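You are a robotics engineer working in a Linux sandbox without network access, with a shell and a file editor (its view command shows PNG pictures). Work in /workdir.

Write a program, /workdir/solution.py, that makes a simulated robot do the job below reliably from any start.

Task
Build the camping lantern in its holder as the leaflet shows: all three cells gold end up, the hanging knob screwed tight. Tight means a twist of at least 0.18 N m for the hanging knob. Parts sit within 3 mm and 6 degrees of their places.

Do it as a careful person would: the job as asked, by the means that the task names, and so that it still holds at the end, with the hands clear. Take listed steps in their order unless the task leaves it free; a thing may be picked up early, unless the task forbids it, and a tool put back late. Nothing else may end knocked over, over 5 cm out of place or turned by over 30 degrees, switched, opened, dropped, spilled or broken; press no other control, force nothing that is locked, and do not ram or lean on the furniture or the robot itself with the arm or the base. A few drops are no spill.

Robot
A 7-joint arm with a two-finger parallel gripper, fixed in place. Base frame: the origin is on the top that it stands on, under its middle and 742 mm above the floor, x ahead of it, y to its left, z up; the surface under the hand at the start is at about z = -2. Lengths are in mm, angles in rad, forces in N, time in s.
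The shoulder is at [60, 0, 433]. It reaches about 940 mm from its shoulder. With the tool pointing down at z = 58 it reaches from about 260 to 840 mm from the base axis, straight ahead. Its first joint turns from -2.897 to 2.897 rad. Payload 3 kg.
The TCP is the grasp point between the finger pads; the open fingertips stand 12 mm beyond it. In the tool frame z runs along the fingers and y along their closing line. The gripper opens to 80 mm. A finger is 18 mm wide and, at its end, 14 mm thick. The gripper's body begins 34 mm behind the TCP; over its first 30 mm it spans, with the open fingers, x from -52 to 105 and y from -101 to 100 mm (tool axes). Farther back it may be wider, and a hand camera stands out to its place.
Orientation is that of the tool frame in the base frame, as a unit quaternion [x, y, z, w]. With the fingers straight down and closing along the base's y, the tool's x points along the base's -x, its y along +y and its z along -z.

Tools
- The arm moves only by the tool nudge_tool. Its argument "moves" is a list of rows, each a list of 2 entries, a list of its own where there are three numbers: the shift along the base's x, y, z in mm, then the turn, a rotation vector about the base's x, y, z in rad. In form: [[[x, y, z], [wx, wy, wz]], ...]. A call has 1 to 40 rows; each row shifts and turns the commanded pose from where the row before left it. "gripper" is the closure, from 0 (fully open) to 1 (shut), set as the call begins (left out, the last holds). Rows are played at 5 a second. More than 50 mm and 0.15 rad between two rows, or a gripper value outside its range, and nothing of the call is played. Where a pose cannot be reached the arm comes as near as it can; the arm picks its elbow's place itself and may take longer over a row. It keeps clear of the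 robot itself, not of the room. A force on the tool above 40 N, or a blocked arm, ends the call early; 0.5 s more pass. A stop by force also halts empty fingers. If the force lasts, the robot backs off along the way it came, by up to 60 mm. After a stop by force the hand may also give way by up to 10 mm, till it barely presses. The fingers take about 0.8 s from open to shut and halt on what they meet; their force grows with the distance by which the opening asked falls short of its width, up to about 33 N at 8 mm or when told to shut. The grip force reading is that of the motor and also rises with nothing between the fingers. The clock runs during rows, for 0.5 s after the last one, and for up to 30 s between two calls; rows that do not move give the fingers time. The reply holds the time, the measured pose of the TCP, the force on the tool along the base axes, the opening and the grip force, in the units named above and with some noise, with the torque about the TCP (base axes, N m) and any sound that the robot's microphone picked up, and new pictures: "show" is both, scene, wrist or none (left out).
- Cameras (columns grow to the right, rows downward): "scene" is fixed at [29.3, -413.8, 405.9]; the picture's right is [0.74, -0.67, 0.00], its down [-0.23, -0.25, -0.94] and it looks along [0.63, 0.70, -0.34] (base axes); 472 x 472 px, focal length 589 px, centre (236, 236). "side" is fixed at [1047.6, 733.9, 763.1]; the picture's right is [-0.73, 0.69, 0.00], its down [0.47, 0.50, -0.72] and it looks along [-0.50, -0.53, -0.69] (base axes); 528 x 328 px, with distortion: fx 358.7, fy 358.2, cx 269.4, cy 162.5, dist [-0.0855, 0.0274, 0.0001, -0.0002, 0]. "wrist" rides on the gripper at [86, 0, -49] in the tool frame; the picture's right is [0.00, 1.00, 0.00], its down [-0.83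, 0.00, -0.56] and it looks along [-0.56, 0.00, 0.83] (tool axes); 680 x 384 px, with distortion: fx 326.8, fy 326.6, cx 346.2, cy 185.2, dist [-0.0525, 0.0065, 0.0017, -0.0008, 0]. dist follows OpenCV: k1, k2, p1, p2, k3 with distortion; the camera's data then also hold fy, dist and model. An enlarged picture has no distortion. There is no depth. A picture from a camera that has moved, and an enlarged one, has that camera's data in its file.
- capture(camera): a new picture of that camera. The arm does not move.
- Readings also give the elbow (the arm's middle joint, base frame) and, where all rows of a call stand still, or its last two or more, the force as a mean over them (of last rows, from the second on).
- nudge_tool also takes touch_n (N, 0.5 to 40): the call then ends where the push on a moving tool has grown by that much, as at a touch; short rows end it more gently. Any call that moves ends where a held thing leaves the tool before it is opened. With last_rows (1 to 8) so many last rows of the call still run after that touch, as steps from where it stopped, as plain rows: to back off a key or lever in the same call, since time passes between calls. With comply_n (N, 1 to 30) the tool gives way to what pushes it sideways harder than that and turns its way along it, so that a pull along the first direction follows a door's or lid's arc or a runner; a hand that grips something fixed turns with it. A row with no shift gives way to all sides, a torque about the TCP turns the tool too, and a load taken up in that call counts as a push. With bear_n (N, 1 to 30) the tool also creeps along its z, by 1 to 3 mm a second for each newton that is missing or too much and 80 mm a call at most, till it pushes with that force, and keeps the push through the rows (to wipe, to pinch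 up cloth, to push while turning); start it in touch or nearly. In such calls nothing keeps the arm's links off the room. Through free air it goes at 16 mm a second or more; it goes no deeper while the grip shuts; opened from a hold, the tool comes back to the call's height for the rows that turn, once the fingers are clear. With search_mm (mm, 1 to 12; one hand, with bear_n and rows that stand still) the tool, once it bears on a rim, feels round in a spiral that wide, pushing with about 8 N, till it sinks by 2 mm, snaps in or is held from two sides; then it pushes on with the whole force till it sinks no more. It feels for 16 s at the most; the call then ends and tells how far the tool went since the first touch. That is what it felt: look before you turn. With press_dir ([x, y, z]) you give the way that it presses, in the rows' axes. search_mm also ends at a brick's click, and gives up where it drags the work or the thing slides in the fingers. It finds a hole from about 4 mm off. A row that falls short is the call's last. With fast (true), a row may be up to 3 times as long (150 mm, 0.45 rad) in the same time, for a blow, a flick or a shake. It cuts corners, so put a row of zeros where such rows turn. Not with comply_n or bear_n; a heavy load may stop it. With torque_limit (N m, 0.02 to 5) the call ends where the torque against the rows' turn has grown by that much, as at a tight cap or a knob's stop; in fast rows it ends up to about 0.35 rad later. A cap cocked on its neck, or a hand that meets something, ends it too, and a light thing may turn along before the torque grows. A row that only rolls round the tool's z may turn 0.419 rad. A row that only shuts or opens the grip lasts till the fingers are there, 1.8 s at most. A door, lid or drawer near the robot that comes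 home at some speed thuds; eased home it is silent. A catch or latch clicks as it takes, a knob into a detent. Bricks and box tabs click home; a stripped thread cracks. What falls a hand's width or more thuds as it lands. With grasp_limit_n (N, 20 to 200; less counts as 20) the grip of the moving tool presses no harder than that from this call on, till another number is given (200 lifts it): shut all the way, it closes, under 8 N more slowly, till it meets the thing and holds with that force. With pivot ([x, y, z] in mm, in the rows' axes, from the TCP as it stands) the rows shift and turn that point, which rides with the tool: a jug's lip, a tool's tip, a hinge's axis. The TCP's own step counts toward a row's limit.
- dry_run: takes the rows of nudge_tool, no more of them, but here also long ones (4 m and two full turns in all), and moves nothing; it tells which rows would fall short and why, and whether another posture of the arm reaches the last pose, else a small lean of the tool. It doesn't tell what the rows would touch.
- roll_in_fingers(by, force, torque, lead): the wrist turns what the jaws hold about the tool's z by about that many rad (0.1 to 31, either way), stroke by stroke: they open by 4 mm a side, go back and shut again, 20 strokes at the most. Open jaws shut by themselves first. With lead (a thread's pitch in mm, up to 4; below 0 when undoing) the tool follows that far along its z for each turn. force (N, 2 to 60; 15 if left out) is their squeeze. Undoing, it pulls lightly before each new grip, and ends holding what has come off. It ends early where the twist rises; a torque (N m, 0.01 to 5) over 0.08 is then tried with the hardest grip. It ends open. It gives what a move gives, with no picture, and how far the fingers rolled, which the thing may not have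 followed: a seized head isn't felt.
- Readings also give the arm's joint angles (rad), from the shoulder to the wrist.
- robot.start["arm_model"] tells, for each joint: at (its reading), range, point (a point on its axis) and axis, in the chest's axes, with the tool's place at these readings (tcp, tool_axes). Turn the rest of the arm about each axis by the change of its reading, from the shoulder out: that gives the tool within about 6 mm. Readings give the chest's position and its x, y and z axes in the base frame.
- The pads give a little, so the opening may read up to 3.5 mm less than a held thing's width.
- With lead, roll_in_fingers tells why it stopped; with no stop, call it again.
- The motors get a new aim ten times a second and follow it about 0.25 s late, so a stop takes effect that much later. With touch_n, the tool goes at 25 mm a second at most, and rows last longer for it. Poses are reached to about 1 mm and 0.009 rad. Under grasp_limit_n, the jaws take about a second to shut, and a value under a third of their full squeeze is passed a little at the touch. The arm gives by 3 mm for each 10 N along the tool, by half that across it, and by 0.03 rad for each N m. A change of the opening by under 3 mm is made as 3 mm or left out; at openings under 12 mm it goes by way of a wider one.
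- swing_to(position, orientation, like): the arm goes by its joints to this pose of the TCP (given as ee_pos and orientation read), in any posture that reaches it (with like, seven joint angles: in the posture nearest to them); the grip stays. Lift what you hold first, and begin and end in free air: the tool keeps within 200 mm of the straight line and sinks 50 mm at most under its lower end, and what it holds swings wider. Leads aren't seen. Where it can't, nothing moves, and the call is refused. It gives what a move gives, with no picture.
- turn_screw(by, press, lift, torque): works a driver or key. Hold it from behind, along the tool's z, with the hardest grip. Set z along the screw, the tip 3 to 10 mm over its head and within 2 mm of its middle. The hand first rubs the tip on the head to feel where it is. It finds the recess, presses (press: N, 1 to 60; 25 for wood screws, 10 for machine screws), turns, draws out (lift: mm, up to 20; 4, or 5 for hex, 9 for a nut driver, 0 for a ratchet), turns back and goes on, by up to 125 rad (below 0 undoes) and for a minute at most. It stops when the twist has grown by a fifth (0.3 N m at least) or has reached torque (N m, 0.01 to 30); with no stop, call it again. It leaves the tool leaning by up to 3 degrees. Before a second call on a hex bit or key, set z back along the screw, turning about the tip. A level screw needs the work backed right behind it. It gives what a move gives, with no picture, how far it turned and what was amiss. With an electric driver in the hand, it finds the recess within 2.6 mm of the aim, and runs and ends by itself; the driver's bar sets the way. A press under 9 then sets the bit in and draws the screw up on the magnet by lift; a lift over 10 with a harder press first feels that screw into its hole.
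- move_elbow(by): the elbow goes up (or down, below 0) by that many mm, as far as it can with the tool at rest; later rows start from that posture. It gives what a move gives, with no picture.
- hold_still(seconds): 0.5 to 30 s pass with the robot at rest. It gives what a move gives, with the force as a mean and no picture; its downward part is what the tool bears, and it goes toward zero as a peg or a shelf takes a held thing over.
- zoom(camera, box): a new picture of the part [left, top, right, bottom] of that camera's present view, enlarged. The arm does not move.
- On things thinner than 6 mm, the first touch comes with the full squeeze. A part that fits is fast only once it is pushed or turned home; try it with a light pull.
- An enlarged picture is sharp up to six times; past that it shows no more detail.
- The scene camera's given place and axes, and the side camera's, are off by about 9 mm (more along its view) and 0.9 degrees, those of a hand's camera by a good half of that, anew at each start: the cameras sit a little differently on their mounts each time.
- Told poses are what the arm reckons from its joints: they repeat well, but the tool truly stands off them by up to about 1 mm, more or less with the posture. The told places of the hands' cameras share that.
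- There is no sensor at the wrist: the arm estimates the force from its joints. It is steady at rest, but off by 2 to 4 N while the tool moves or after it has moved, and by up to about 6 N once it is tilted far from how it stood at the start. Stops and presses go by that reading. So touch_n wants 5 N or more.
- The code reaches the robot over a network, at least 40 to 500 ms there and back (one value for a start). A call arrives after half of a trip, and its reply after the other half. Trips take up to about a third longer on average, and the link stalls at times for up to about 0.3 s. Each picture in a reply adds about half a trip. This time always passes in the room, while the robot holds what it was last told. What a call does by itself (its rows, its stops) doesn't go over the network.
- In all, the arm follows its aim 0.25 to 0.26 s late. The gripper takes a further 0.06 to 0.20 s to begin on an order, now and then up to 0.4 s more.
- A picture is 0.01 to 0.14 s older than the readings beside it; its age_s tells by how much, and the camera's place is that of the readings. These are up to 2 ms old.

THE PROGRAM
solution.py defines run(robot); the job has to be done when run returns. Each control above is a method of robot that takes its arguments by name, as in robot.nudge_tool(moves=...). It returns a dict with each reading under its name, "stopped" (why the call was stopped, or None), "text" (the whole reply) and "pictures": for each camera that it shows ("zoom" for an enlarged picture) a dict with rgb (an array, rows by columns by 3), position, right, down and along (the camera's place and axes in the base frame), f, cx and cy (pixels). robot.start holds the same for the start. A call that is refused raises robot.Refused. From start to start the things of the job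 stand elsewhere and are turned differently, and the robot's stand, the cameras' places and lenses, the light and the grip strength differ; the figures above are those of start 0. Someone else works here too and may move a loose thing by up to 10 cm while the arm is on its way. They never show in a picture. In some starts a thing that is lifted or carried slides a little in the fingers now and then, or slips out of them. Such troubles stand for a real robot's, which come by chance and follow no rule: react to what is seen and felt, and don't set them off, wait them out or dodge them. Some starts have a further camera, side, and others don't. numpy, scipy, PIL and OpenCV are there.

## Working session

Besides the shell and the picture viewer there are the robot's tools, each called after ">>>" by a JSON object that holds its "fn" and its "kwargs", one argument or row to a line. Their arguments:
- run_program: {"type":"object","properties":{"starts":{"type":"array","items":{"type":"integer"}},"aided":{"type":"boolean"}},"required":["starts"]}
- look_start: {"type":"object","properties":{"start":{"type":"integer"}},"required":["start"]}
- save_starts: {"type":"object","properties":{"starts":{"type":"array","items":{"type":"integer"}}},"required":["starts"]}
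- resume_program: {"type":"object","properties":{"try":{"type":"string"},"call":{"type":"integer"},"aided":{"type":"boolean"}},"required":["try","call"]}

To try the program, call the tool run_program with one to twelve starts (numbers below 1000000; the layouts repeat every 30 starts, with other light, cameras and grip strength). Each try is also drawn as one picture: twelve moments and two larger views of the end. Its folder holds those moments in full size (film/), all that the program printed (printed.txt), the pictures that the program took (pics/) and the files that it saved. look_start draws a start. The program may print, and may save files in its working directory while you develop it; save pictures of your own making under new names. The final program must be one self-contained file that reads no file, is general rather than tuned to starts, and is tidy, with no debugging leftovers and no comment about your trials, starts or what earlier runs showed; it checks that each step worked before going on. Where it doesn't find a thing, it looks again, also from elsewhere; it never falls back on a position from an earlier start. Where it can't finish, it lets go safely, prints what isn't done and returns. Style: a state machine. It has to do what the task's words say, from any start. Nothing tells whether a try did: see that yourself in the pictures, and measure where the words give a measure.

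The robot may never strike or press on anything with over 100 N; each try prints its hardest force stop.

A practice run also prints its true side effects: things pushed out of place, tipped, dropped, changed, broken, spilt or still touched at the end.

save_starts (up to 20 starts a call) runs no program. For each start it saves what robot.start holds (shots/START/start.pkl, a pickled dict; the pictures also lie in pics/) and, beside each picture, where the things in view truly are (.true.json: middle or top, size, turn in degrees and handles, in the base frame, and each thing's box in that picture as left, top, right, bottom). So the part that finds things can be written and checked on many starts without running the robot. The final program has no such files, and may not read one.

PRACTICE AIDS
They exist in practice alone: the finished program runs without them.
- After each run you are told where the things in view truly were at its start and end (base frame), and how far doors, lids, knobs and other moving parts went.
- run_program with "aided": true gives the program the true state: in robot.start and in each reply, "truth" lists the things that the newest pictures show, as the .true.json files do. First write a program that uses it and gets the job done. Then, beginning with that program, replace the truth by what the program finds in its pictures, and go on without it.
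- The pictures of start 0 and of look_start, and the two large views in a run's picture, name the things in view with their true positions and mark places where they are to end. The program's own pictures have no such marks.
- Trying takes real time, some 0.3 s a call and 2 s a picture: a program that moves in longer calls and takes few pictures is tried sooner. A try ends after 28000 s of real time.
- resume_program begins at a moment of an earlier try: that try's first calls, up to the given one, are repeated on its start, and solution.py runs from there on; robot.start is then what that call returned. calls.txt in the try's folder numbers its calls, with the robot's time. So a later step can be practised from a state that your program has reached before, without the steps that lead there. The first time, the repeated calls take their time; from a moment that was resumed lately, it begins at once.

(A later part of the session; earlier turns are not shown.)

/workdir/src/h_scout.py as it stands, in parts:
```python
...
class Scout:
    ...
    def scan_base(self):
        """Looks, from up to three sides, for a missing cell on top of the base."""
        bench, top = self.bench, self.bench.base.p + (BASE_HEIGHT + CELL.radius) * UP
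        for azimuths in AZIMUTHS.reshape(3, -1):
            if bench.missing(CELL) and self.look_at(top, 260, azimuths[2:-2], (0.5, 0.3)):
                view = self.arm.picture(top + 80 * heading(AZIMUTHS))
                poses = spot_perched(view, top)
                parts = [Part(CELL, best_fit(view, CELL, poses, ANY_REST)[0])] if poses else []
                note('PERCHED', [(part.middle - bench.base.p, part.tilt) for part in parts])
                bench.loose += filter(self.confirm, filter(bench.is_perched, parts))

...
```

```bash
cd /workdir; cat src/i_job.py
```

```text
# ---------------------------------------------------------------- the job

TIGHT = 0.36            # N m on the knob; the task asks for 0.18 at least
THREAD_LEAD = 1.0
SQUEEZE = 4.0           # how far under a part's width the fingers aim
SEATED = 2.5            # how far over its seat a part may show and count as home
MOST_TROUBLES, MOST_STEPS = 11, 90      # for each part


class Job:
    """The state machine. Each state is a method that does one step and returns the next state."""

    def __init__(self, robot):
        self.robot, self.arm = robot, Arm(robot)
        self.bench = Bench(self.arm)
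        self.scout = Scout(self.arm, self.bench)
        self.part = None        # the part in work
        self.held = None        # its pose in the tool frame, while the hand has it
        self.width = 0.0        # and its width between the pads
        self.reach = None       # the plan for its grip or its fitting
        self.seat = None        # where the part that is due is to go
        self.tight = False      # whether the knob has taken the full twist
        self.troubles = self.steps = 0

    def run(self):
        state = self.find_holder
        while state and self.troubles <= MOST_TROUBLES and self.steps <= MOST_STEPS:
            note('STATE', state.__name__)
            state = self.attempt(state)
        self.finish()

    def attempt(self, state):
        self.steps += 1
        try:
            return state()
        except (Trouble, self.robot.Refused) as trouble:
            print(f"{state.__name__}: {trouble}")
            note('TROUBLE', trouble)
            self.troubles += getattr(trouble, "weight", 1)
            return self.recover

    @property
    def due(self):
        """The kind of part that is to go on next."""
        return ORDER[len(self.bench.fitted)]

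    def approach(self):
        if not self.bench.go(self.reach, Part(self.part.kind, self.held).hulls(0) if self.held else []):
            raise Trouble("the arm has no free way")

    def descend(self, goal):
        """Goes on from the approach where nothing should be met; if something is, that posture is avoided."""
        if not self.arm.feel(goal, 8, 4.5):
            self.arm.failed.append(self.reach.posture)
            raise Trouble(f"the way down is not free ({self.arm.stopped})", weight=3 if self.arm.leant else 1)

    def has_part(self):
        return self.held is not None and abs(self.arm.gap - self.width) < SQUEEZE - 1.5

    def check_hold(self):
        """Measures how the part sits in the fingers; False if the camera cannot tell."""
        if not self.has_part():
            raise Trouble(f"the {self.part.kind.name} has left the fingers")
        seen = self.scout.held_pose(self.part.kind, self.held)
        self.held = seen or self.held
        return seen is not None

    def height_over(self, place):
        return (self.arm.pose @ self.held).p[2] - place[2]

    def over(self, place, height):
        """The tool's pose that has the held part upright at that height over the place."""
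        return holding(self.held, place + height * UP, azimuth_and_lean(self.reach.pose.R)[0])

    # ---- states

    def find_holder(self):
        pictures = self.robot.start["pictures"]
        places = [spot_base(View(pictures[camera])) for camera in ("scene", "side", "wrist") if camera in pictures]
        for place in [place for place in places if place is not None] + list(550 * heading(np.arange(2, -2, -0.7))):
            if self.scout.sight_base(place):
                self.scout.calibrate(HIGH_VIEWS)
                return self.find_leaflet
        raise Trouble("the lantern base is nowhere to be seen")

    def find_leaflet(self):
        """Once the leaflet's place is known, the hand can go low for more views of the base."""
        views = list(self.scout.survey_views(self.scout.around(NEAR_AIMS[2::-1])))
        self.bench.leaflet = spot_leaflet(views, self.bench.base.p)
        note('LEAFLET', self.bench.leaflet and self.bench.leaflet.p)
        if self.bench.leaflet:
            self.scout.calibrate(LOW_VIEWS)
        return self.survey

    def survey(self):
        """Looks for the missing parts: where the hand is, round the holder, and then farther off."""
        bench, scout = self.bench, self.scout
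        here = [bench.under(self.arm.pose.p)] if self.part else []
        rounds = [(here + scout.around(NEAR_AIMS + FAR_AIMS), [spot_standing, spot_lying, spot_upturned])]
        if not self.part:
            rounds.insert(0, (scout.around(NEAR_AIMS), [spot_standing]))
        self.arm.set_gap(FULL_GAP)
        for places, spot in rounds:
            for view in scout.survey_views(places):
                scout.scan(view, spot)
                if not any(map(bench.missing, ORDER)):
                    return self.choose
        scout.scan_base()
        if any(part.kind is self.due for part in bench.loose):
            return self.choose
        raise Trouble(f"no {self.due.name} is to be seen", weight=6)

    def choose(self):
        """Chooses the part to take: the one that is due, unless another stands in the way of that."""
        bench, kind = self.bench, self.due
        grips = {part: bench.plan_grip(part) for part in bench.loose if part.kind is kind}
        if not grips:
            return self.survey
        self.seat = bench.next_seat(kind)
        fit = bench.plan_fit(kind, kind.held(kind.lean), self.seat)
        note('CHOOSE', kind.name, [(round(g.cost, 1), len(g.blockers)) for g in grips.values()], fit.cost, len(fit.blockers))
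        if fit.cost == np.inf:
            print(f"the hand cannot get at the place of the {kind.name}")
            return None
        part = min(grips, key=lambda part: grips[part].effort - CLEARING_COST * (part in fit.blockers))
        self.part = next((other for other in grips[part].blockers + fit.blockers if other is not part), part)
        return self.inspect

    def inspect(self):
        """Looks whether the part and its neighbours are still where they were, and plans the grip."""
        before = list(self.bench.loose)
        self.arm.set_gap(FULL_GAP)
        if self.scout.look_at(self.part.middle, 380):
            self.scout.scan(self.arm.picture(), [spot_standing])
        if len(self.bench.loose) < len(before):
            return self.survey
        if self.bench.loose != before:
            return self.choose
        parts = [self.part] + self.bench.plan_grip(self.part).blockers
        for part in parts[::-1] if self.part.kind is self.due else parts:
            self.reach = self.bench.plan_grip(part, at_once=True)
            if self.reach.free:
                self.part = part
                return self.grip
        raise Trouble(f"the hand cannot get at the {self.part.kind.name}", weight=3)

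    def grip(self):
        """Comes down astride the part, with a last look just over it, shuts the fingers and lifts."""
        arm, part, kind, goal = self.arm, self.part, self.part.kind, self.reach.pose
        way, held = way_out(goal), goal.inverse() @ part.pose
        depth = np.vstack(part.hulls(0))[:, 2].max() - goal(np.vstack(finger_pieces(0, 100)))[:, 2].min()
        note('GRIP', kind.name, part.pose.p, np.array(azimuth_and_lean(goal.R)), self.reach.cost, self.reach.posture)
        self.width = self.reach.width
        arm.set_gap(opening(self.width))
        self.approach()
        self.descend(goal.shifted((depth + 22) * way))
        self.bench.loose.remove(part)
        if not self.scout.confirm(part):
            raise Trouble(f"the {kind.name} is no longer where it was")
        goal = part.pose @ held.inverse()
        if np.linalg.norm(turn_between(self.reach.pose.R, goal.R)) > 0.25:      # it rests in another way
            self.bench.loose.append(part)
            return self.choose
        self.descend(goal.shifted((depth + 8) * way))
        self.descend(goal)
        arm.set_gap(self.width - SQUEEZE)
        self.held = arm.pose.inverse() @ part.pose
        if not self.has_part():
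            raise Trouble(f"the fingers did not meet the {kind.name} as they should")
        arm.withdraw()
        self.check_hold()
        if kind is self.due:
            return self.carry
        self.bench.cleared.append(part.pose.p)
        return self.set_down

    def set_down(self):
        """Puts the held part down at a free place, upright if it can be, and easy to take again."""
        arm, kind = self.arm, self.part.kind
        self.check_hold()
        self.reach, planned = self.bench.plan_rest(kind, self.held), self.held
        if not self.reach.free:
            raise Trouble(f"there is no free place for the {kind.name}")
        note('SETDOWN', kind.name, self.reach.pose.p, self.reach.cost)
        self.approach()
        self.check_hold()
        if slid(planned, self.held) > 4:
            return self.set_down
        rest = self.reach.pose.shifted(-HOVER * UP)
        self.descend(rest.shifted(12 * UP))
        arm.feel(rest.shifted(-8 * UP), 6, 2)
        self.part.settle(rest @ planned)
        self.bench.loose.append(self.part)
        self.held = None
        arm.set_gap(opening(self.width))
        arm.withdraw()
        return self.choose

    def carry(self):
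        """Takes the part over its seat, and sees how it sits in the fingers there."""
        kind, planned = self.part.kind, self.held
        self.reach = self.bench.plan_fit(kind, self.held, self.seat)
        note('FIT', kind.name, self.reach.cost, len(self.reach.blockers), self.reach.posture)
        if not self.reach.free or not kind.leans[0] < azimuth_and_lean(self.reach.pose.R)[1] < kind.leans[1]:
            return self.set_down
        self.approach()
        if not self.check_hold():
            raise Trouble(f"the {kind.name} does not show in the fingers as it should")
        return self.carry if slid(planned, self.held) > 3 else self.insert

    def insert(self):
        """Lowers the part by touch; where it keeps catching on the way, the hand feels round for the opening."""
        arm, kind, seat, planned = self.arm, self.part.kind, self.seat, self.held
        mouth = kind.entry - kind.seat
        if kind is not CELL:
            arm.move(self.over(seat, ROD_HEIGHT + 16 - kind.seat), 5)
        if kind.entry < ROD_HEIGHT:
            self.descend(self.over(seat, mouth + 14))
            self.check_hold()
        for _ in range(3):
            if slid(planned, self.held) > 4:
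                return self.carry
            arm.feel(self.over(seat, max(min(mouth + 5, self.height_over(seat)), 0)), 7, 3)
            for searching in (False, False, True):
                if searching:
                    arm.follow([arm.aim] * 3, bear_n=8, search_mm=3, press_dir=[0, 0, -1])
                else:
                    arm.feel(self.over(seat, -kind.press), 6, 2.5)
                note('  SEARCH' if searching else '  DOWN', kind.name, (arm.pose @ self.held).p - seat)
                if not self.has_part() or self.height_over(seat) < kind.short:
                    return self.release
            arm.move(arm.aim.shifted(6 * UP), 3)
            self.check_hold()
        raise Trouble(f"the {kind.name} did not go home")

    def release(self):
        self.held = None
        self.arm.set_gap(max(self.width + 8, self.arm.gap))
        self.arm.move(self.arm.aim.shifted(55 * UP), 15)
        return self.verify

    def verify(self):
        """Looks whether the part sits where it should."""
        kind = self.part.kind
        height = self.scout.height_over(kind, self.seat)
        note('VERIFY', kind.name, height)
        if height is None or height < -SEATED:
            raise Trouble(f"the {kind.name} is not in its place")
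        self.part.pose = Pose(self.seat + height * UP)
        if kind is KNOB and not (self.tight and height < SEATED):
            return self.screw
        if height > SEATED:
            self.bench.loose.append(self.part)
            raise Trouble(f"the {kind.name} sits {height:.0f} mm too high")
        self.bench.fitted.append(Part(kind, Pose(self.seat)))
        self.arm.withdraw()
        self.troubles = self.steps = 0
        return self.stand_clear if kind is KNOB else self.choose

    def screw(self):
        """Turns the knob, from straight above, till it is tight; one that has jammed is backed off first."""
        arm, held = self.arm, KNOB.held(0)
        self.reach = self.bench.plan_fit(KNOB, held, self.part.pose.p)
        if not self.reach.free:
            raise Trouble("the hand cannot get over the knob")
        arm.set_gap(opening(KNOB.width))
        self.approach()
        self.descend(self.reach.pose.shifted(-HOVER * UP))
        if self.tight:
            arm.roll(by=-7, force=30, lead=-THREAD_LEAD)
        self.tight = False
        for _ in range(6):
            arm.roll(by=25, force=20, lead=THREAD_LEAD, torque=TIGHT)
            if "torque asked for" in (arm.stopped or ""):
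                self.tight = True
                break
        self.troubles += 2
        return self.release

    def stand_clear(self):
        self.scout.look_at(self.bench.base.p, 490)

    def recover(self):
        """Gets the hand clear after trouble."""
        if self.has_part():
            self.arm.withdraw()
            return self.set_down
        lost, self.held = self.held is not None, None
        if lost:
            self.arm.set_gap(self.width + 8)
        self.arm.withdraw()
        if lost and self.part.kind is self.due and level_distance(self.arm.pose.p, self.seat) < 80:
            return self.verify
        return self.survey if self.bench.base else self.find_holder

    def let_go(self):
        """The last resort: lowers the held part till it rests on whatever is under it."""
        self.arm.feel(self.arm.aim.shifted((self.bench.table - self.arm.aim.p[2]) * UP))
        self.held = None
        self.arm.set_gap(opening(self.width))
        self.arm.withdraw()

    def finish(self):
        """Leaves the hand empty and clear, and tells what is not done."""
        state = self.attempt(self.recover)
        for _ in range(6):
            if state in (self.recover, self.set_down):
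                state = self.attempt(state)
        if self.has_part():
            self.attempt(self.let_go)
        left = [kind.name for kind in ORDER[len(self.bench.fitted):]]
        print("Not done: " + ", ".join(left) if left else "The lantern is built.")


def run(robot):
    Job(robot).run()
```

```bash
cd /workdir; cat src/f_room.py
```

```text
# ---------------------------------------------------------------- what the hand must keep clear of

LIFT = 110.0        # how far a part goes straight up from the table: enough to pass over the others
FOREARM_RADIUS = 75.0
HOVER = 5.0         # how far over its rest a part is planned for, where the fingertips come as low as it
BACK_OFF = 60.0     # how far a leaning hand draws back from the rod before it turns
OTHER_LEANS = [0, 0.2, -0.2, 0.45, -0.45, -0.7]
REGRIP_COST, CLEARING_COST = 4.0, 6.0


def box_points(low, high, pitch):
    """Points all over the surface of a box."""
    steps = [np.linspace(a, b, int(np.ceil(abs(b - a) / pitch)) + 1) for a, b in zip(low, high)]
    points = np.stack(np.meshgrid(*steps), axis=-1).reshape(-1, 3)
    return points[(np.isclose(points, low) | np.isclose(points, high)).any(axis=1)]


def finger_pieces(gap, pitch, margin=0.0):
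    """The pad, the slanted shank and the root of each finger, as points in the tool frame."""
    pad = box_points([-9 - margin, -margin, -6 - margin], [9 + margin, 14 + margin, 12 + margin], pitch)
    shank = box_points([-10 - margin, 7 - margin, -24], [10 + margin, 15 + margin, -6], pitch)
    shank[:, 1] -= 0.62 * (shank[:, 2] + 6)
    root = box_points([-11 - margin, 17 - margin, -36], [11 + margin, 27 + margin, -24], pitch)
    return [(piece + [0, gap / 2, 0]) * [1, side, 1] for piece in (pad, shank, root) for side in (1, -1)]


def outside(*excess):
    """The signed distance from a body, given by how much points exceed it in each direction."""
    excess = np.stack(excess)
    return np.linalg.norm(np.maximum(excess, 0), axis=0) + np.minimum(excess.max(axis=0), 0)


@dataclass
class Drum:
    pose: Pose
    radius: float
    low: float
    high: float

    def distance(self, points):
        x, y, z = np.moveaxis(self.pose.inverse()(points), -1, 0)
        return outside(np.hypot(x, y) - self.radius, np.maximum(z - self.high, self.low - z))


@dataclass
class Block:
    pose: Pose
    half: tuple

    def distance(self, points):
        return outside(*np.moveaxis(np.abs(self.pose.inverse()(points)) - self.half, -1, 0))

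    def points(self, pitch=999):
        return self.pose(box_points(np.negative(self.half), self.half, pitch))


# The hand with its camera, in the tool frame: as blocks, and as points on them.
HAND_BLOCKS = [Block(Pose([0, 0, -47]), (21, 102, 13)), Block(Pose([0, 0, -92.5]), (31, 104, 32.5)),
               Block(Pose([0, 0, -147.5]), (45, 100, 22.5)), Block(Pose([0, 0, -192.5]), (42, 42, 92.5)),
               Block(Pose([-38.5, 0, -65.5]), (13.5, 19, 20.5)),
               Block(Pose([97, 0, -68], turn([0, -0.6, 0])), (14, 17, 14)),
               Block(Pose([58, 0, -91], turn([0, -0.4, 0])), (33, 6, 6))]
HAND = np.vstack([block.points(pitch) for block, pitch in zip(HAND_BLOCKS, (9, 16, 30, 30, 6, 7, 9))])
SIGHT = np.linspace([35, 0, -20], [80, 0, -45], 8)      # between the fingers and the camera
ROBOT_PLATE = Block(Pose([-33, 46, 84]), (180, 171, 16))


def robot_bodies(shoulder):
    """The robot's own plate, column and mast."""
    return [ROBOT_PLATE, Drum(Pose(shoulder), 70, -500, 110), Drum(Pose([-166, 169, 0]), 35, -100, 2000)]


def leaflet_bodies(leaflet):
    """The leaning leaflet, with a margin, and the wall behind it, whose place is less sure farther aside."""
    return [Block(leaflet @ Pose([0, 15, 108], turn([-0.494, 0, 0])), (222, 58, 160)),
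            Block(leaflet @ Pose([0, 1120, 0]), (420, 1000, 1500)),
            Block(leaflet @ Pose([0, 1200, 0]), (2000, 1000, 1500))]


def distance_to(bodies, points):
    return np.min([body.distance(points) for body in bodies], axis=0)


def forearm_points(kinematics, postures):
    """The middles of balls that enclose the elbow and the forearm, which bulges to one side near the wrist."""
    _, _, joints, axes = kinematics.forward(postures)
    back = np.array([290, 230, 170, 110, 55, 0, 170, 110, 55, 0])[:, None]
    aside = np.array([0, 0, 0, 0, 0, 0, 45, 60, 65, 70])[:, None]
    elbow = joints[:, 3, None] + np.array([[-55], [55]]) * axes[:, 3, None]
    return np.hstack([elbow, joints[:, 5, None] - back * axes[:, 4, None] + aside * axes[:, 5, None]])


def opening(width):
    return min(width + 22, FULL_GAP)


def holding(held, place, azimuth):
    """The tool's pose that stands a held part upright at the place, with the fingers toward the azimuth."""
    R = aligning(tool_rotation(0, 0) @ held.axis, UP) @ tool_rotation(0, 0)
    R = turn(azimuth * UP) @ R
    return Pose(place - R @ held.p, R)


def way_out(grip):
    """The direction in which the hand leaves a grip: up, and away from the robot's plate if that is near."""
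    local = ROBOT_PLATE.pose.inverse()(grip.p)
    away = (local - np.clip(local, np.negative(ROBOT_PLATE.half), ROBOT_PLATE.half)) * [1, 1, 0]
    away, across = unit(away) * (np.linalg.norm(away) < 120), grip.R[:, 1] * [1, 1, 0]
    return UP + 0.6 * away - 0.3 * (away @ across) * across


@dataclass(eq=False)
class Part:
    kind: Shape
    pose: Pose

    @property
    def middle(self):
        return self.pose(self.kind.height / 2 * UP)

    @property
    def tilt(self):
        return angle_between(self.pose.axis, UP)

    @property
    def fallen(self):
        return self.tilt > 0.4

    def settle(self, pose):
        """Takes on the pose, but without its turn about the axis, and upright if it nearly is."""
        self.pose = pose
        R = turn(bearing(pose.axis) * UP) @ turn([0, self.tilt, 0])
        self.pose = Pose(pose.p, R) if self.tilt > 0.09 else Pose(pose.p)

    def grips(self):
        """Sets of the tool's poses, each with its dislike and its width; only the first suits the fitting."""
        kind = self.kind
        top = self.pose @ Pose(-20 * UP * (self.fallen and kind is DECK))     # a fallen deck's tip is on the table

        def at_top(leans):
            poses = [top.spun(spin) @ kind.held(lean).inverse() for lean in leans for spin in AZIMUTHS]
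            return poses, 2 * np.repeat(np.abs(leans) - abs(leans[0]), len(AZIMUTHS)), kind.width

        def across(heights, azimuths, width):
            leans = (0.7, 0.5, 0.35, 0.18, 0, -0.18, -0.35, -0.5, -0.7, -0.85)
            pads = self.pose(np.outer(heights, UP)) + 3 * UP
            turns = [tool_rotation(bearing(self.pose.axis) + azimuth, lean) for lean in leans for azimuth in azimuths]
            poses = [Pose(pad - PAD_MIDDLE * R[:, 2], R) for R in turns for pad in pads]
            return poses, np.array([3 * angle_between(-pose.axis, self.pose.axis) for pose in poses]), width

        if not self.fallen:
            return [at_top([kind.lean]), at_top(OTHER_LEANS)]
        if self.tilt > 2.8:
            return Part(kind, Pose(self.pose(kind.height * UP))).grips()
        handle = kind.height * np.array([0.2, 0.5, 0.8]) if len(kind.solids) == 1 else [kind.grip + 4]
        ways = [at_top(self.tilt - np.array([0.87, 0.72])), at_top(np.array([0.7, 0.5, 0.25]) - self.tilt),
                across(handle, AZIMUTHS[::12], kind.width), across([kind.height / 2], AZIMUTHS[6::12], kind.height)]
        return [(poses, dislike, width) for poses, dislike, width in ways if width < FULL_GAP - 8]

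    def bodies(self, margin=0.0):
        return [Drum(self.pose, radius + margin, low - margin, high + margin)
                for radius, low, high in self.kind.solids]

    def hulls(self, margin=1.5):
        return [self.pose(hull) for hull in self.kind.hulls(margin)]


@dataclass
class Reach:
    """A pose of the tool, how awkward it is, and the loose parts in its way.

    The hand comes to it from the pose `via`, which it takes on in that `posture`.
    """
    cost: float = np.inf
    pose: Pose = None
    via: Pose = None
    posture: np.ndarray = None
    blockers: list = field(default_factory=list)
    width: float = 0.0      # of what it grips

    @property
    def effort(self):
        return self.cost + CLEARING_COST * len(self.blockers)

    @property
    def free(self):
        return self.cost < np.inf and not self.blockers


class Bench:
    """What stands where, and how the hand can get at it."""

    def __init__(self, arm):
        self.arm = arm
        self.base = self.leaflet = None
        self.loose, self.fitted = [], []
        self.cleared = []       # places where a part stood in the way

    @property
    def table(self):
        return 0.0 if self.base is None else self.base.p[2]

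    def under(self, point):
        return np.array([point[0], point[1], self.table])

    def outward(self, place):
        return bearing(place - self.arm.kinematics.shoulder)

    def missing(self, kind):
        return ORDER.count(kind) > sum(part.kind is kind for part in self.loose + self.fitted)

    def fixtures(self):
        return robot_bodies(self.arm.kinematics.shoulder) + (leaflet_bodies(self.leaflet) if self.leaflet else [])

    def lantern(self, rod=ROD_HEIGHT):
        if self.base is None:
            return []
        return ([Block(self.base, half) for half in HOLDER] + [b for part in self.fitted for b in part.bodies()]
                + [Drum(self.base, BASE_RADIUS + 2, 0, BASE_HEIGHT - 12), Drum(self.base, ROD_RADIUS, 0, rod)])

    def obstacles(self):
        return self.fixtures() + self.lantern() + [body for part in self.loose for body in part.bodies()]

    def hulls(self, before=None, eye=None):
        """What the known things fill; or only those that may hide a part from the eye."""
        things, hulls = self.loose + self.fitted + [Part(BASE, self.base)], [ROBOT_PLATE.points()]
        floor = self.table if before is None else np.vstack(before.hulls(0))[:, 2].min()
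        if before is None:
            hulls += [Block(self.base, np.add(HOLDER[0], 2)).points()]
            hulls += [self.leaflet(LEAFLET_CORNERS)] if self.leaflet else []
        else:
            near = level_distance(before.pose.p, eye) - 10
            things = [thing for thing in things if level_distance(thing.pose.p, eye) < near]
            hulls *= bool(ROBOT_PLATE.distance(np.linspace(before.pose.p, eye, 100)).min() < before.kind.radius)
        return hulls + [hull for thing in things for hull in thing.hulls() if hull[:, 2].max() > floor + 4]

    def is_vacant(self, part):
        """Whether there is room for such a part at its place; it may overlap the holder."""
        bodies = [body for body in self.obstacles() if getattr(body, "half", None) not in HOLDER]
        return distance_to(bodies, self.under(part.middle) + 6 * UP) > 0.6 * part.kind.radius

    def other_rests(self, part):
        """How else a part may rest at its place: the knob in any of its ways, others propped on the holder."""
        kind, place = part.kind, self.under(part.middle)
        tilts = kind.falls if kind is KNOB else (0.17, 0.34) if self.props(part) and not part.fallen else ()
        return [Pose(place), part.pose] + [kind.lying(place, way, tilt) for tilt in tilts for way in AZIMUTHS[::2]]

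    def is_perched(self, part):
        """Whether it is a cell that rests on top of the base."""
        local = part.middle - self.base.p
        return part.kind is CELL and np.hypot(*local[:2]) < BASE_RADIUS and local[2] > BASE_HEIGHT

    def props(self, part):
        """Whether the part reaches over the holder."""
        return distance_to(self.lantern(), self.under(part.middle)) < part.kind.radius

    def rod_room(self, places, turns):
        """How far the hand keeps from the rod in these poses; the rod is thin enough to pass between its points."""
        if self.base is None:
            return np.inf
        rod = self.base(np.outer(np.linspace(BASE_HEIGHT, ROD_HEIGHT - 11, 12), UP))
        return distance_to(HAND_BLOCKS, (rod - np.array(places)[:, None]) @ turns).min(axis=1) - ROD_RADIUS

    def best(self, poses, gaps, bodies, vias=None, dislike=0.0, ignored=None):
        """The least awkward of the poses: the least strain, the most room, the least dislike."""
        kinematics, top = self.arm.kinematics, [Drum(Pose(np.zeros(3)), 5000, -500, self.table)]
        others = [part for part in self.loose if part is not ignored]
        hand = np.vstack([HAND, SIGHT] + [piece for gap in gaps for piece in finger_pieces(gap, 6)])
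        vias = vias or poses
        hands = np.array([pose(hand) for pose in poses])
        if level_distance(poses[0].p, vias[0].p) > 1:
            hands = np.hstack(np.linspace(hands, [via(hand) for via in vias], 4))
        room = np.minimum(distance_to(bodies, hands).min(axis=1),
                          self.rod_room([pose.p for pose in poses], [pose.R for pose in poses]))
        free = np.flatnonzero((room > 3) & (hands[..., 2].min(axis=1) > self.table + 2.5))
        if not len(free):
            return Reach()
        postures, cost = kinematics.postures([poses[k] for k in free])
        index = np.repeat(free, len(cost) // len(free))
        above, strain = kinematics.solve([vias[k] for k in index], postures, easing=10)
        below, _ = kinematics.solve([poses[k] for k in index], above)
        forearms = np.hstack([forearm_points(kinematics, q) for q in (postures, above, below)])
        room, blocked = room[index], np.zeros((len(index), len(others)), bool)
        for k, part in enumerate(others):
            beside = np.minimum(distance_to(part.bodies(3), hands).min(axis=1)[index],
                                distance_to(part.bodies(), forearms).min(axis=1) - FOREARM_RADIUS)
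            blocked[:, k] = beside < 3
            room = np.where(blocked[:, k], room, np.minimum(room, beside))
        links = distance_to(bodies + top, forearms).min(axis=1) - FOREARM_RADIUS
        askew = np.abs([pose.R[2, 1] for pose in poses])
        cost += (dislike + 6 * askew)[index] + 6 * np.exp(-room / 8)
        cost += np.where(links > 0, 4 * np.exp(-np.abs(links) / 15), np.inf)
        cost += 0.3 * strain + 0.3 * ((above - postures) ** 2).sum(axis=1)
        cost += 0.02 * ((above - self.arm.joints) ** 2).sum(axis=1)
        cost += sum(3 * np.exp(-10 * ((above - failed) ** 2).sum(axis=1)) for failed in self.arm.failed)
        k = (cost + CLEARING_COST * blocked.sum(axis=1)).argmin()
        blockers = [others[i] for i in np.flatnonzero(blocked[k])]
        return Reach(cost[k], poses[index[k]], vias[index[k]], above[k], blockers)

    def route(self, goal, load):
        """Postures that lead to the goal posture, no higher than it takes to pass all things; or None."""
        kinematics, start = self.arm.kinematics, self.arm.joints
        points = np.vstack([HAND[::3], SIGHT, *finger_pieces(self.arm.gap, 10), *load])
        bodies, routes = self.obstacles() + [Drum(Pose(np.zeros(3)), 5000, -500, self.table + 55)], []
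        for floor in np.arange(LIFT if self.leaflet else 280, 300, 42):
            first, last = (kinematics.raised(posture, points, self.table + floor) for posture in (start, goal))
            stations = np.linspace(first, last, int(np.abs(last - first).max() / 1.2) + 2)
            stations = [kinematics.raised(posture, points, self.table + floor) for posture in stations] + [goal]
            postures = np.vstack([np.linspace(a, b, 12) for a, b in zip([start] + stations, stations)])
            places, turns, _, _ = kinematics.forward(postures)
            hands = points @ turns.transpose(0, 2, 1) + places[:, None]
            links = distance_to(bodies, forearm_points(kinematics, postures)).min(axis=1) - FOREARM_RADIUS
            room = np.minimum(distance_to(bodies, hands).min(axis=1), np.minimum(links, self.rod_room(places, turns)))
            risk = 20 * np.linalg.norm(np.diff(hands, axis=0), axis=2).mean(axis=1) @ np.exp(-room[1:] / 9)
            if room.min() > min(room[0], room[-1], 0) - 5:
                routes.append((floor + risk, stations))
            if routes and risk < 42:
                break
        note('  route', [int(r[0]) for r in routes], room.min())
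        return min(routes, key=lambda route: route[0])[1] if routes else None

    def go(self, reach, load=()):
        """Takes the hand and its load (points in the tool frame) to where the reach begins, if a way is free."""
        self.arm.withdraw()
        route = self.route(reach.posture, load)
        self.arm.failed.append(reach.posture)
        if route:
            self.arm.travel(route, reach.via)
            self.arm.failed.pop()
        return route is not None

    def plan_grip(self, part, at_once=False):
        """A grip that suits the part's fitting, unless another is much less effort; `at_once`, only a free one."""
        plan, lift, bodies = Reach(), LIFT, self.lantern()
        if level_distance(part.pose.p, self.base.p) < part.kind.radius:     # it is on the rod
            lift, bodies = self.table + ROD_HEIGHT + 25 - part.pose.p[2], self.lantern(rod=ROD_HEIGHT - 8)
        for k, (poses, dislike, width) in enumerate(part.grips()):
            room = distance_to(part.bodies(), np.array([pose(HAND) for pose in poses])).min(axis=1)
            dislike = dislike + REGRIP_COST * (k > 0) + np.where(room > 3, 0, np.inf)
            if plan.effort > dislike.min():
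                vias = [pose.shifted(lift * way_out(pose)) for pose in poses]
                other = self.best(poses, [opening(width), width], bodies + self.fixtures(), vias, dislike, part)
                if other.effort < plan.effort and (other.free or not at_once):
                    plan = replace(other, width=width)
        return plan

    def plan_fit(self, kind, held, seat, neighbours=()):
        """A cell goes in with the fingers toward the rod; all else has the rod between the fingers."""
        azimuths, bodies = AZIMUTHS, self.lantern(rod=ROD_HEIGHT - 8)
        rise, back = ROD_HEIGHT + 25 - kind.seat, 0
        if kind is CELL:
            rise, back = kind.entry + 14 - kind.seat, BACK_OFF
            azimuths = bearing(self.base.p - seat) + np.linspace(-0.8, 0.8, 17)
            bodies = self.lantern() + [b for place in neighbours for b in Part(CELL, Pose(place)).bodies()]
        poses = [holding(held, seat + HOVER * UP * (kind is KNOB), azimuth) for azimuth in azimuths]
        vias = [pose.shifted(rise * UP) @ Pose(-back * UP) for pose in poses]
        return self.best(poses, [kind.width + 8], bodies + self.fixtures(), vias)

    def next_seat(self, kind):
        """Of the free seats, the one that would be the hardest to get at once the others are taken."""
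        seats = self.free_seats(kind)
        return max(seats, key=lambda seat: sum(
            min(self.plan_fit(kind, kind.held(kind.lean), seat, others).cost, 20)
            for others in ([], [other for other in seats if other is not seat])))

    def free_seats(self, kind):
        seats = [place + kind.seat * UP for place in (self.base(WELLS) if kind is CELL else [self.base.p])]
        return [seat for seat in seats
                if all(level_distance(seat, part.pose.p) > 10 for part in self.fitted if part.kind is kind)]

    def free_places(self, kind):
        """Roomy places near the holder and well within reach, the best first."""
        places = np.vstack([self.base.p + radius * heading(AZIMUTHS) for radius in (170, 200)])
        reach = level_distance(places, self.arm.kinematics.shoulder)
        room = distance_to(self.obstacles(), places + UP) - kind.radius
        merit = np.minimum(room, 80) - np.abs(reach - 520) / 6
        merit -= sum(100 * (level_distance(places, place) < 90) for place in self.cleared)
        return [places[k] for k in np.argsort(-merit) if room[k] > 20]

    def plan_rest(self, kind, held):
        """A free place for a held part, where it rests as upright as the grip allows and is easy to take again."""
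        places, plan = self.free_places(kind)[:8], Reach()
        for tilt in (0, *kind.falls, np.pi):
            asides = (np.pi / 2, -np.pi / 2, 0) if tilt in kind.falls else [0]
            for aside, place in product(asides, places):
                rest = kind.lying(place, bearing(place - self.base.p) + aside, tilt)
                poses = [rest.shifted(HOVER * UP).spun(spin) @ held.inverse() for spin in AZIMUTHS]
                vias = [pose.shifted(LIFT * UP) for pose in poses]
                reach = self.best(poses, [opening(self.arm.gap)], self.obstacles(), vias)
                if reach.free and reach.cost < plan.cost:
                    reach.cost += min(self.plan_grip(Part(kind, rest)).effort, 30)
                    plan = min(plan, reach, key=lambda reach: reach.cost)
                if plan.cost < 2 * REGRIP_COST:
                    break
            if plan.free:
                break
        return plan
```

```bash
cd /workdir; sed -i 's/azimuths\[2:-2\], (0.5, 0.3))/azimuths[2:-2], (0.6, 0.4))/' src/h_scout.py; echo "SALT=0" > dev_x.py; ./build.sh dev.py dev_perch.py dev_x.py; cat dev.py; cat t_perch.py
```

```text
# ================= dev
import pickle,time,builtins,traceback
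np.set_printoptions(suppress=True,precision=2,linewidth=200,legacy='1.25')
CAP=800; LOG=None; SHOWN=[]; STATE={'n':0,'truth':{}}
def note(*a): builtins.print(*[round(x,2) if isinstance(x,float) else x for x in a],file=LOG,flush=True)
def pack(v): return dict(rgb=v.rgb.astype(np.uint8),f=v.f,cx=v.centre[0]+.5,cy=v.centre[1]+.5,position=v.pose.p,right=v.pose.R[:,0],down=v.pose.R[:,1],along=v.pose.R[:,2],clear=v.clear)
def show(v,shape,pose,fit,prior):
    im=v.rgb[:,:,::-1].astype(np.uint8).copy()
    P=shape.outline((pose.inverse()@v.pose).p)[0]; uv=v.project(pose(P))
    for u in uv[v.shows(uv)]: cv2.circle(im,tuple(np.round(u*16).astype(int).tolist()),14,(0,0,255),-1,cv2.LINE_AA,4)
    cv2.imwrite('m%03d.jpg'%STATE['n'],im)
    T=STATE['job'].arm.pose
    SHOWN.append(dict(n=STATE['n'],view=pack(v),name=shape.name,pose=(pose.p,pose.R),prior=(prior.p,prior.R),tool=(T.p,T.R),truth=STATE.get('last')))
    F=turn(UP*azimuth_and_lean(T.R)[0])
    note('  see',STATE['n'],shape.name,pose.p,'d(fwd,left,up)',(pose.p-prior.p)@F,'tilt',np.degrees(pose.axis@F)[:2],'m%.2f s%.2f'%(fit.match,fit.seen))
class Spy:
    def __init__(s,r): s._r=r; s.start=r.start; s.Refused=r.Refused
    def __getattr__(s,name):
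        def call(**k):
            STATE['n']+=1
            if STATE['n']>CAP: raise RuntimeError('dev cap')
            try: r=getattr(s._r,name)(**k)
            except s.Refused as e: note('   #%d'%STATE['n'],name,'REFUSED',e,STATE['job'].arm.joints,np.array(k.get('like',[]))); raise
            if r.get('truth'):
                T=r['truth']; T=T['things'] if isinstance(T,dict) else T; STATE['last']=T
            if 'ee_pos' in r:
                o={a:b for a,b in k.items() if a not in('moves','position','orientation','like')}
                std=('time','ee_pos','orientation','ft_force','torque','finger_gap','grasp_force','joint angles','elbow','chest','truth','pictures','joints allow','mean force')
                extra=[l for l in r['text'].split('\n') if l and not l.startswith(std)]
                note('   #%d'%STATE['n'],name[:5],len(k.get('moves',[])),o or '','t%.0f'%r['time'],np.array(r['ee_pos']),'F',np.array(r['ft_force']),'g',r['finger_gap'],'dq%.2f'%np.abs(np.array(r['joint angles'])-k['like']).max() if 'like' in k else '',' | '.join(extra).replace('the force on the tool changed by as much as was asked','touch').split('; the commanded')[0][:500])
            return r
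        return call
def run(robot):
    global LOG
    LOG=open('log.txt','w'); job=STATE['job']=Job(Spy(robot))
    try: job.run()
    except Exception: note(traceback.format_exc()); builtins.print(traceback.format_exc()[-600:])
    pickle.dump(dict(shown=SHOWN,base=job.bench.base and (job.bench.base.p,job.bench.base.R),mount=(job.arm.mount.p,job.arm.mount.R)),open('data.pkl','wb'))
from lib import *
ims=[]
for run in sys.argv[1:]:
    D,V=run_views(run,False); base=Pose(*D['base']); top=base.p+67*UP; n=0; last=None
    print(run,[l.split(' ',2)[2].strip() for l in open(f'runs/{run}/log.txt') if l.startswith('DROPPED')][:1])
    for v in V:
        d=np.linalg.norm(v.pose.p-top)
        if 240<d<290 and v.shows(v.project(top+55*heading(AZIMUTHS))).mean()>.9 and n<5:
            poses=spot_perched(v,top); n+=1
            if not poses: print('  ',v.name,'none'); continue
            t=time.time(); pose,fit=best_fit(v,CELL,poses,ANY_REST); p2,f2=fit_pose(v,CELL,pose,np.multiply(ANY_REST,.6)); P=Part(CELL,p2)
            print('  ',v.name,'f%.0f'%v.f,(P.middle-base.p).round(),'tilt %.2f m %.2f %.2f  %.0fs'%(P.tilt,fit.match,f2.match,time.time()-t))
            im=draw(bgr(v),v,CELL,p2); c=v.project(top).astype(int); h=int(55*v.f/d); im=im[max(c[1]-h,0):c[1]+h,max(c[0]-h,0):c[0]+h]
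            f='/tmp/p%s_%s.jpg'%(run[9:],v.name); cv2.imwrite(f,im); ims.append(f)
os.system('python3 tile.py /tmp/o.jpg 8 165 '+' '.join(ims))
```

>>> {"fn": "run_program", "kwargs": {
  "starts": [29,3,19,25,2,28],
  "aided": true
}}

```text
start 29: the program ran to its end; ended at 706 s after 438 calls; force stops 1, the hardest at 40 N; side effects: hl cell3 on the floor; picture: runs/040_start29/film.png
truly, at the start (base frame, mm): large cell middle [186.0, 745.0, 18.0], turned 87.0 degrees; large cell middle [78.0, 377.0, 18.0], turned -75.0 degrees; large cell middle [49.0, 557.0, 18.0], turned -77.0 degrees; lamp deck middle [-19.0, 313.0, 39.0], turned 124.0 degrees; diffuser tube middle [231.0, 430.0, 27.0], turned 7.0 degrees; lantern globe middle [58.0, 693.0, 28.0], turned 25.0 degrees; lantern hood middle [313.0, 665.0, 3.0], turned -131.0 degrees; hanging knob middle [411.0, 674.0, 10.0], turned -153.0 degrees; lantern base middle [156.0, 542.0, 87.0], turned 95.0 degrees
truly, at the end (base frame, mm): large cell middle [146.0, 523.0, 38.0], turned -65.0 degrees; large cell middle [189.0, 444.0, 6.0], turned 11.0 degrees; large cell middle [935.0, 458.0, -734.0], turned 94.0 degrees; lamp deck middle [-19.0, 313.0, 39.0], turned 124.0 degrees; diffuser tube middle [231.0, 430.0, 27.0], turned 7.0 degrees; lantern globe middle [58.0, 693.0, 28.0], turned 25.0 degrees; lantern hood middle [313.0, 665.0, 3.0], turned -131.0 degrees; hanging knob middle [411.0, 674.0, 10.0], turned -153.0 degrees; lantern base middle [155.0, 542.0, 87.0], turned 95.0 degrees; lantern leaflet middle [-163.0, 619.0, 126.0], turned 107.0 degrees

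start 3: the program ran to its end; ended at 550 s after 324 calls; force stops 0; side effects: none; picture: runs/040_start3/film.png
truly, at the start (base frame, mm): large cell middle [213.0, 532.0, 25.0], turned -5.0 degrees; large cell middle [123.0, 324.0, 25.0], turned 30.0 degrees; large cell middle [28.0, 431.0, 25.0], turned -59.0 degrees; lamp deck middle [-150.0, 330.0, 45.0], turned 175.0 degrees; diffuser tube middle [243.0, 641.0, 33.0], turned -21.0 degrees; lantern globe middle [3.0, 333.0, 35.0], turned 148.0 degrees; lantern hood middle [-17.0, 705.0, 10.0], turned -160.0 degrees; hanging knob middle [218.0, 796.0, 17.0], turned -14.0 degrees; lantern base middle [74.0, 545.0, 93.0], turned 88.0 degrees; lantern leaflet middle [-198.0, 631.0, 132.0], turned 87.0 degrees
truly, at the end (base frame, mm): large cell middle [58.0, 537.0, 70.0], turned -35.0 degrees; large cell middle [107.0, 372.0, 13.0], turned 42.0 degrees; large cell middle [28.0, 431.0, 25.0], turned -59.0 degrees; lamp deck middle [-150.0, 330.0, 45.0], turned 175.0 degrees; diffuser tube middle [243.0, 641.0, 33.0], turned -21.0 degrees; lantern globe middle [3.0, 333.0, 35.0], turned 148.0 degrees; lantern hood middle [-17.0, 705.0, 10.0], turned -160.0 degrees; hanging knob middle [218.0, 796.0, 17.0], turned -14.0 degrees; lantern base middle [74.0, 545.0, 93.0], turned 88.0 degrees; lantern leaflet middle [-198.0, 631.0, 132.0], turned 87.0 degrees

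start 19: the program ran to its end; ended at 538 s after 328 calls; force stops 0; side effects: none; picture: runs/040_start19/film.png
truly, at the start (base frame, mm): large cell middle [379.0, 188.0, 25.0], turned -34.0 degrees; large cell middle [275.0, 285.0, 25.0], turned 168.0 degrees; large cell middle [246.0, 384.0, 25.0], turned 36.0 degrees; lamp deck middle [318.0, 70.0, 45.0], turned -51.0 degrees; diffuser tube middle [695.0, 356.0, 33.0], turned -19.0 degrees; lantern globe middle [476.0, 466.0, 35.0], turned -24.0 degrees; lantern hood middle [622.0, 148.0, 10.0], turned -134.0 degrees; hanging knob middle [465.0, 150.0, 17.0], turned -172.0 degrees; lantern base middle [441.0, 283.0, 93.0], turned 2.0 degrees; lantern leaflet middle [450.0, 621.0, 132.0], turned 0.0 degrees
truly, at the end (base frame, mm): large cell middle [458.0, 294.0, 45.0], turned 26.0 degrees; large cell middle [423.0, 293.0, 45.0], turned -158.0 degrees; large cell middle [441.0, 262.0, 45.0], turned -43.0 degrees; lamp deck middle [318.0, 70.0, 45.0], turned -51.0 degrees; diffuser tube middle [695.0, 356.0, 33.0], turned -19.0 degrees; lantern globe middle [476.0, 466.0, 35.0], turned -24.0 degrees; lantern hood middle [622.0, 148.0, 10.0], turned -134.0 degrees; hanging knob middle [465.0, 150.0, 17.0], turned -172.0 degrees; lantern base middle [441.0, 283.0, 93.0], turned 2.0 degrees; lantern leaflet middle [450.0, 621.0, 132.0], turned 0.0 degrees

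start 25: the program ran to its end; ended at 567 s after 359 calls; force stops 0; side effects: none; picture: runs/040_start25/film.png
truly, at the start (base frame, mm): large cell middle [665.0, 34.0, 19.0], turned -72.0 degrees; large cell middle [320.0, 190.0, 19.0], turned 9.0 degrees; large cell middle [323.0, 84.0, 19.0], turned 125.0 degrees; lamp deck middle [542.0, 231.0, 39.0], turned -109.0 degrees; diffuser tube middle [635.0, 287.0, 27.0], turned 1.0 degrees; lantern globe middle [544.0, -81.0, 29.0], turned 166.0 degrees; lantern hood middle [798.0, 153.0, 4.0], turned -103.0 degrees; hanging knob middle [620.0, -42.0, 11.0], turned 90.0 degrees; lantern leaflet middle [434.0, 462.0, 126.0], turned 3.0 degrees; lantern base middle [451.0, 113.0, 87.0], turned 3.0 degrees
truly, at the end (base frame, mm): large cell middle [469.0, 113.0, 63.0], turned 135.0 degrees; large cell middle [432.0, 123.0, 39.0], turned 85.0 degrees; large cell middle [452.0, 92.0, 39.0], turned 166.0 degrees; lamp deck middle [542.0, 231.0, 39.0], turned -109.0 degrees; diffuser tube middle [635.0, 287.0, 27.0], turned 1.0 degrees; lantern globe middle [544.0, -81.0, 29.0], turned 166.0 degrees; lantern hood middle [798.0, 153.0, 4.0], turned -103.0 degrees; hanging knob middle [620.0, -42.0, 11.0], turned 90.0 degrees; lantern base middle [451.0, 113.0, 87.0], turned 3.0 degrees; lantern leaflet middle [434.0, 462.0, 126.0], turned 3.0 degrees

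start 2: the program ran to its end; ended at 210 s after 126 calls; force stops 0; side effects: none; picture: runs/040_start2/film.png
truly, at the start (base frame, mm): large cell middle [196.0, 682.0, 21.0], turned 105.0 degrees; large cell middle [339.0, 747.0, 21.0], turned 67.0 degrees; large cell middle [248.0, 652.0, 21.0], turned -103.0 degrees; lamp deck middle [161.0, 835.0, 41.0], turned 91.0 degrees; diffuser tube middle [127.0, 698.0, 29.0], turned 27.0 degrees; lantern globe middle [245.0, 457.0, 31.0], turned 172.0 degrees; lantern hood middle [73.0, 366.0, 6.0], turned -154.0 degrees; hanging knob middle [-32.0, 509.0, 13.0], turned -145.0 degrees; lantern base middle [116.0, 537.0, 89.0], turned -130.0 degrees; lantern leaflet middle [420.0, 406.0, 128.0], turned -128.0 degrees
truly, at the end (base frame, mm): large cell middle [196.0, 682.0, 21.0], turned 105.0 degrees; large cell middle [339.0, 747.0, 21.0], turned 67.0 degrees; large cell middle [113.0, 516.0, 73.0], turned -120.0 degrees; lamp deck middle [161.0, 835.0, 41.0], turned 91.0 degrees; diffuser tube middle [127.0, 698.0, 29.0], turned 27.0 degrees; lantern globe middle [245.0, 457.0, 31.0], turned 172.0 degrees; lantern hood middle [73.0, 366.0, 6.0], turned -154.0 degrees; hanging knob middle [-32.0, 509.0, 13.0], turned -145.0 degrees; lantern base middle [116.0, 537.0, 89.0], turned -130.0 degrees; lantern leaflet middle [420.0, 406.0, 128.0], turned -128.0 degrees

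start 28: the program ran to its end; ended at 484 s after 264 calls; force stops 0; side effects: hl cell1 on the floor; picture: runs/040_start28/film.png
truly, at the start (base frame, mm): large cell middle [408.0, 506.0, 21.0], turned 78.0 degrees; large cell middle [667.0, 459.0, 21.0], turned 156.0 degrees; large cell middle [566.0, 479.0, 21.0], turned -11.0 degrees; lamp deck middle [500.0, 551.0, 41.0], turned -64.0 degrees; diffuser tube middle [327.0, 296.0, 29.0], turned 106.0 degrees; lantern globe middle [417.0, 139.0, 31.0], turned 172.0 degrees; lantern hood middle [617.0, 291.0, 6.0], turned 162.0 degrees; hanging knob middle [231.0, 273.0, 13.0], turned -165.0 degrees; lantern base middle [480.0, 369.0, 89.0], turned -131.0 degrees; lantern leaflet middle [724.0, 135.0, 129.0], turned -131.0 degrees
truly, at the end (base frame, mm): large cell middle [733.0, 536.0, -731.0], turned -98.0 degrees; large cell middle [633.0, 458.0, 9.0], turned 90.0 degrees; large cell middle [463.0, 383.0, 41.0], turned -164.0 degrees; lamp deck middle [500.0, 551.0, 41.0], turned -64.0 degrees; diffuser tube middle [327.0, 296.0, 29.0], turned 106.0 degrees; lantern globe middle [417.0, 139.0, 31.0], turned 172.0 degrees; lantern hood middle [617.0, 291.0, 6.0], turned 162.0 degrees; hanging knob middle [231.0, 273.0, 13.0], turned -165.0 degrees; lantern base middle [479.0, 369.0, 89.0], turned -131.0 degrees; lantern leaflet middle [724.0, 135.0, 129.0], turned -131.0 degrees
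```

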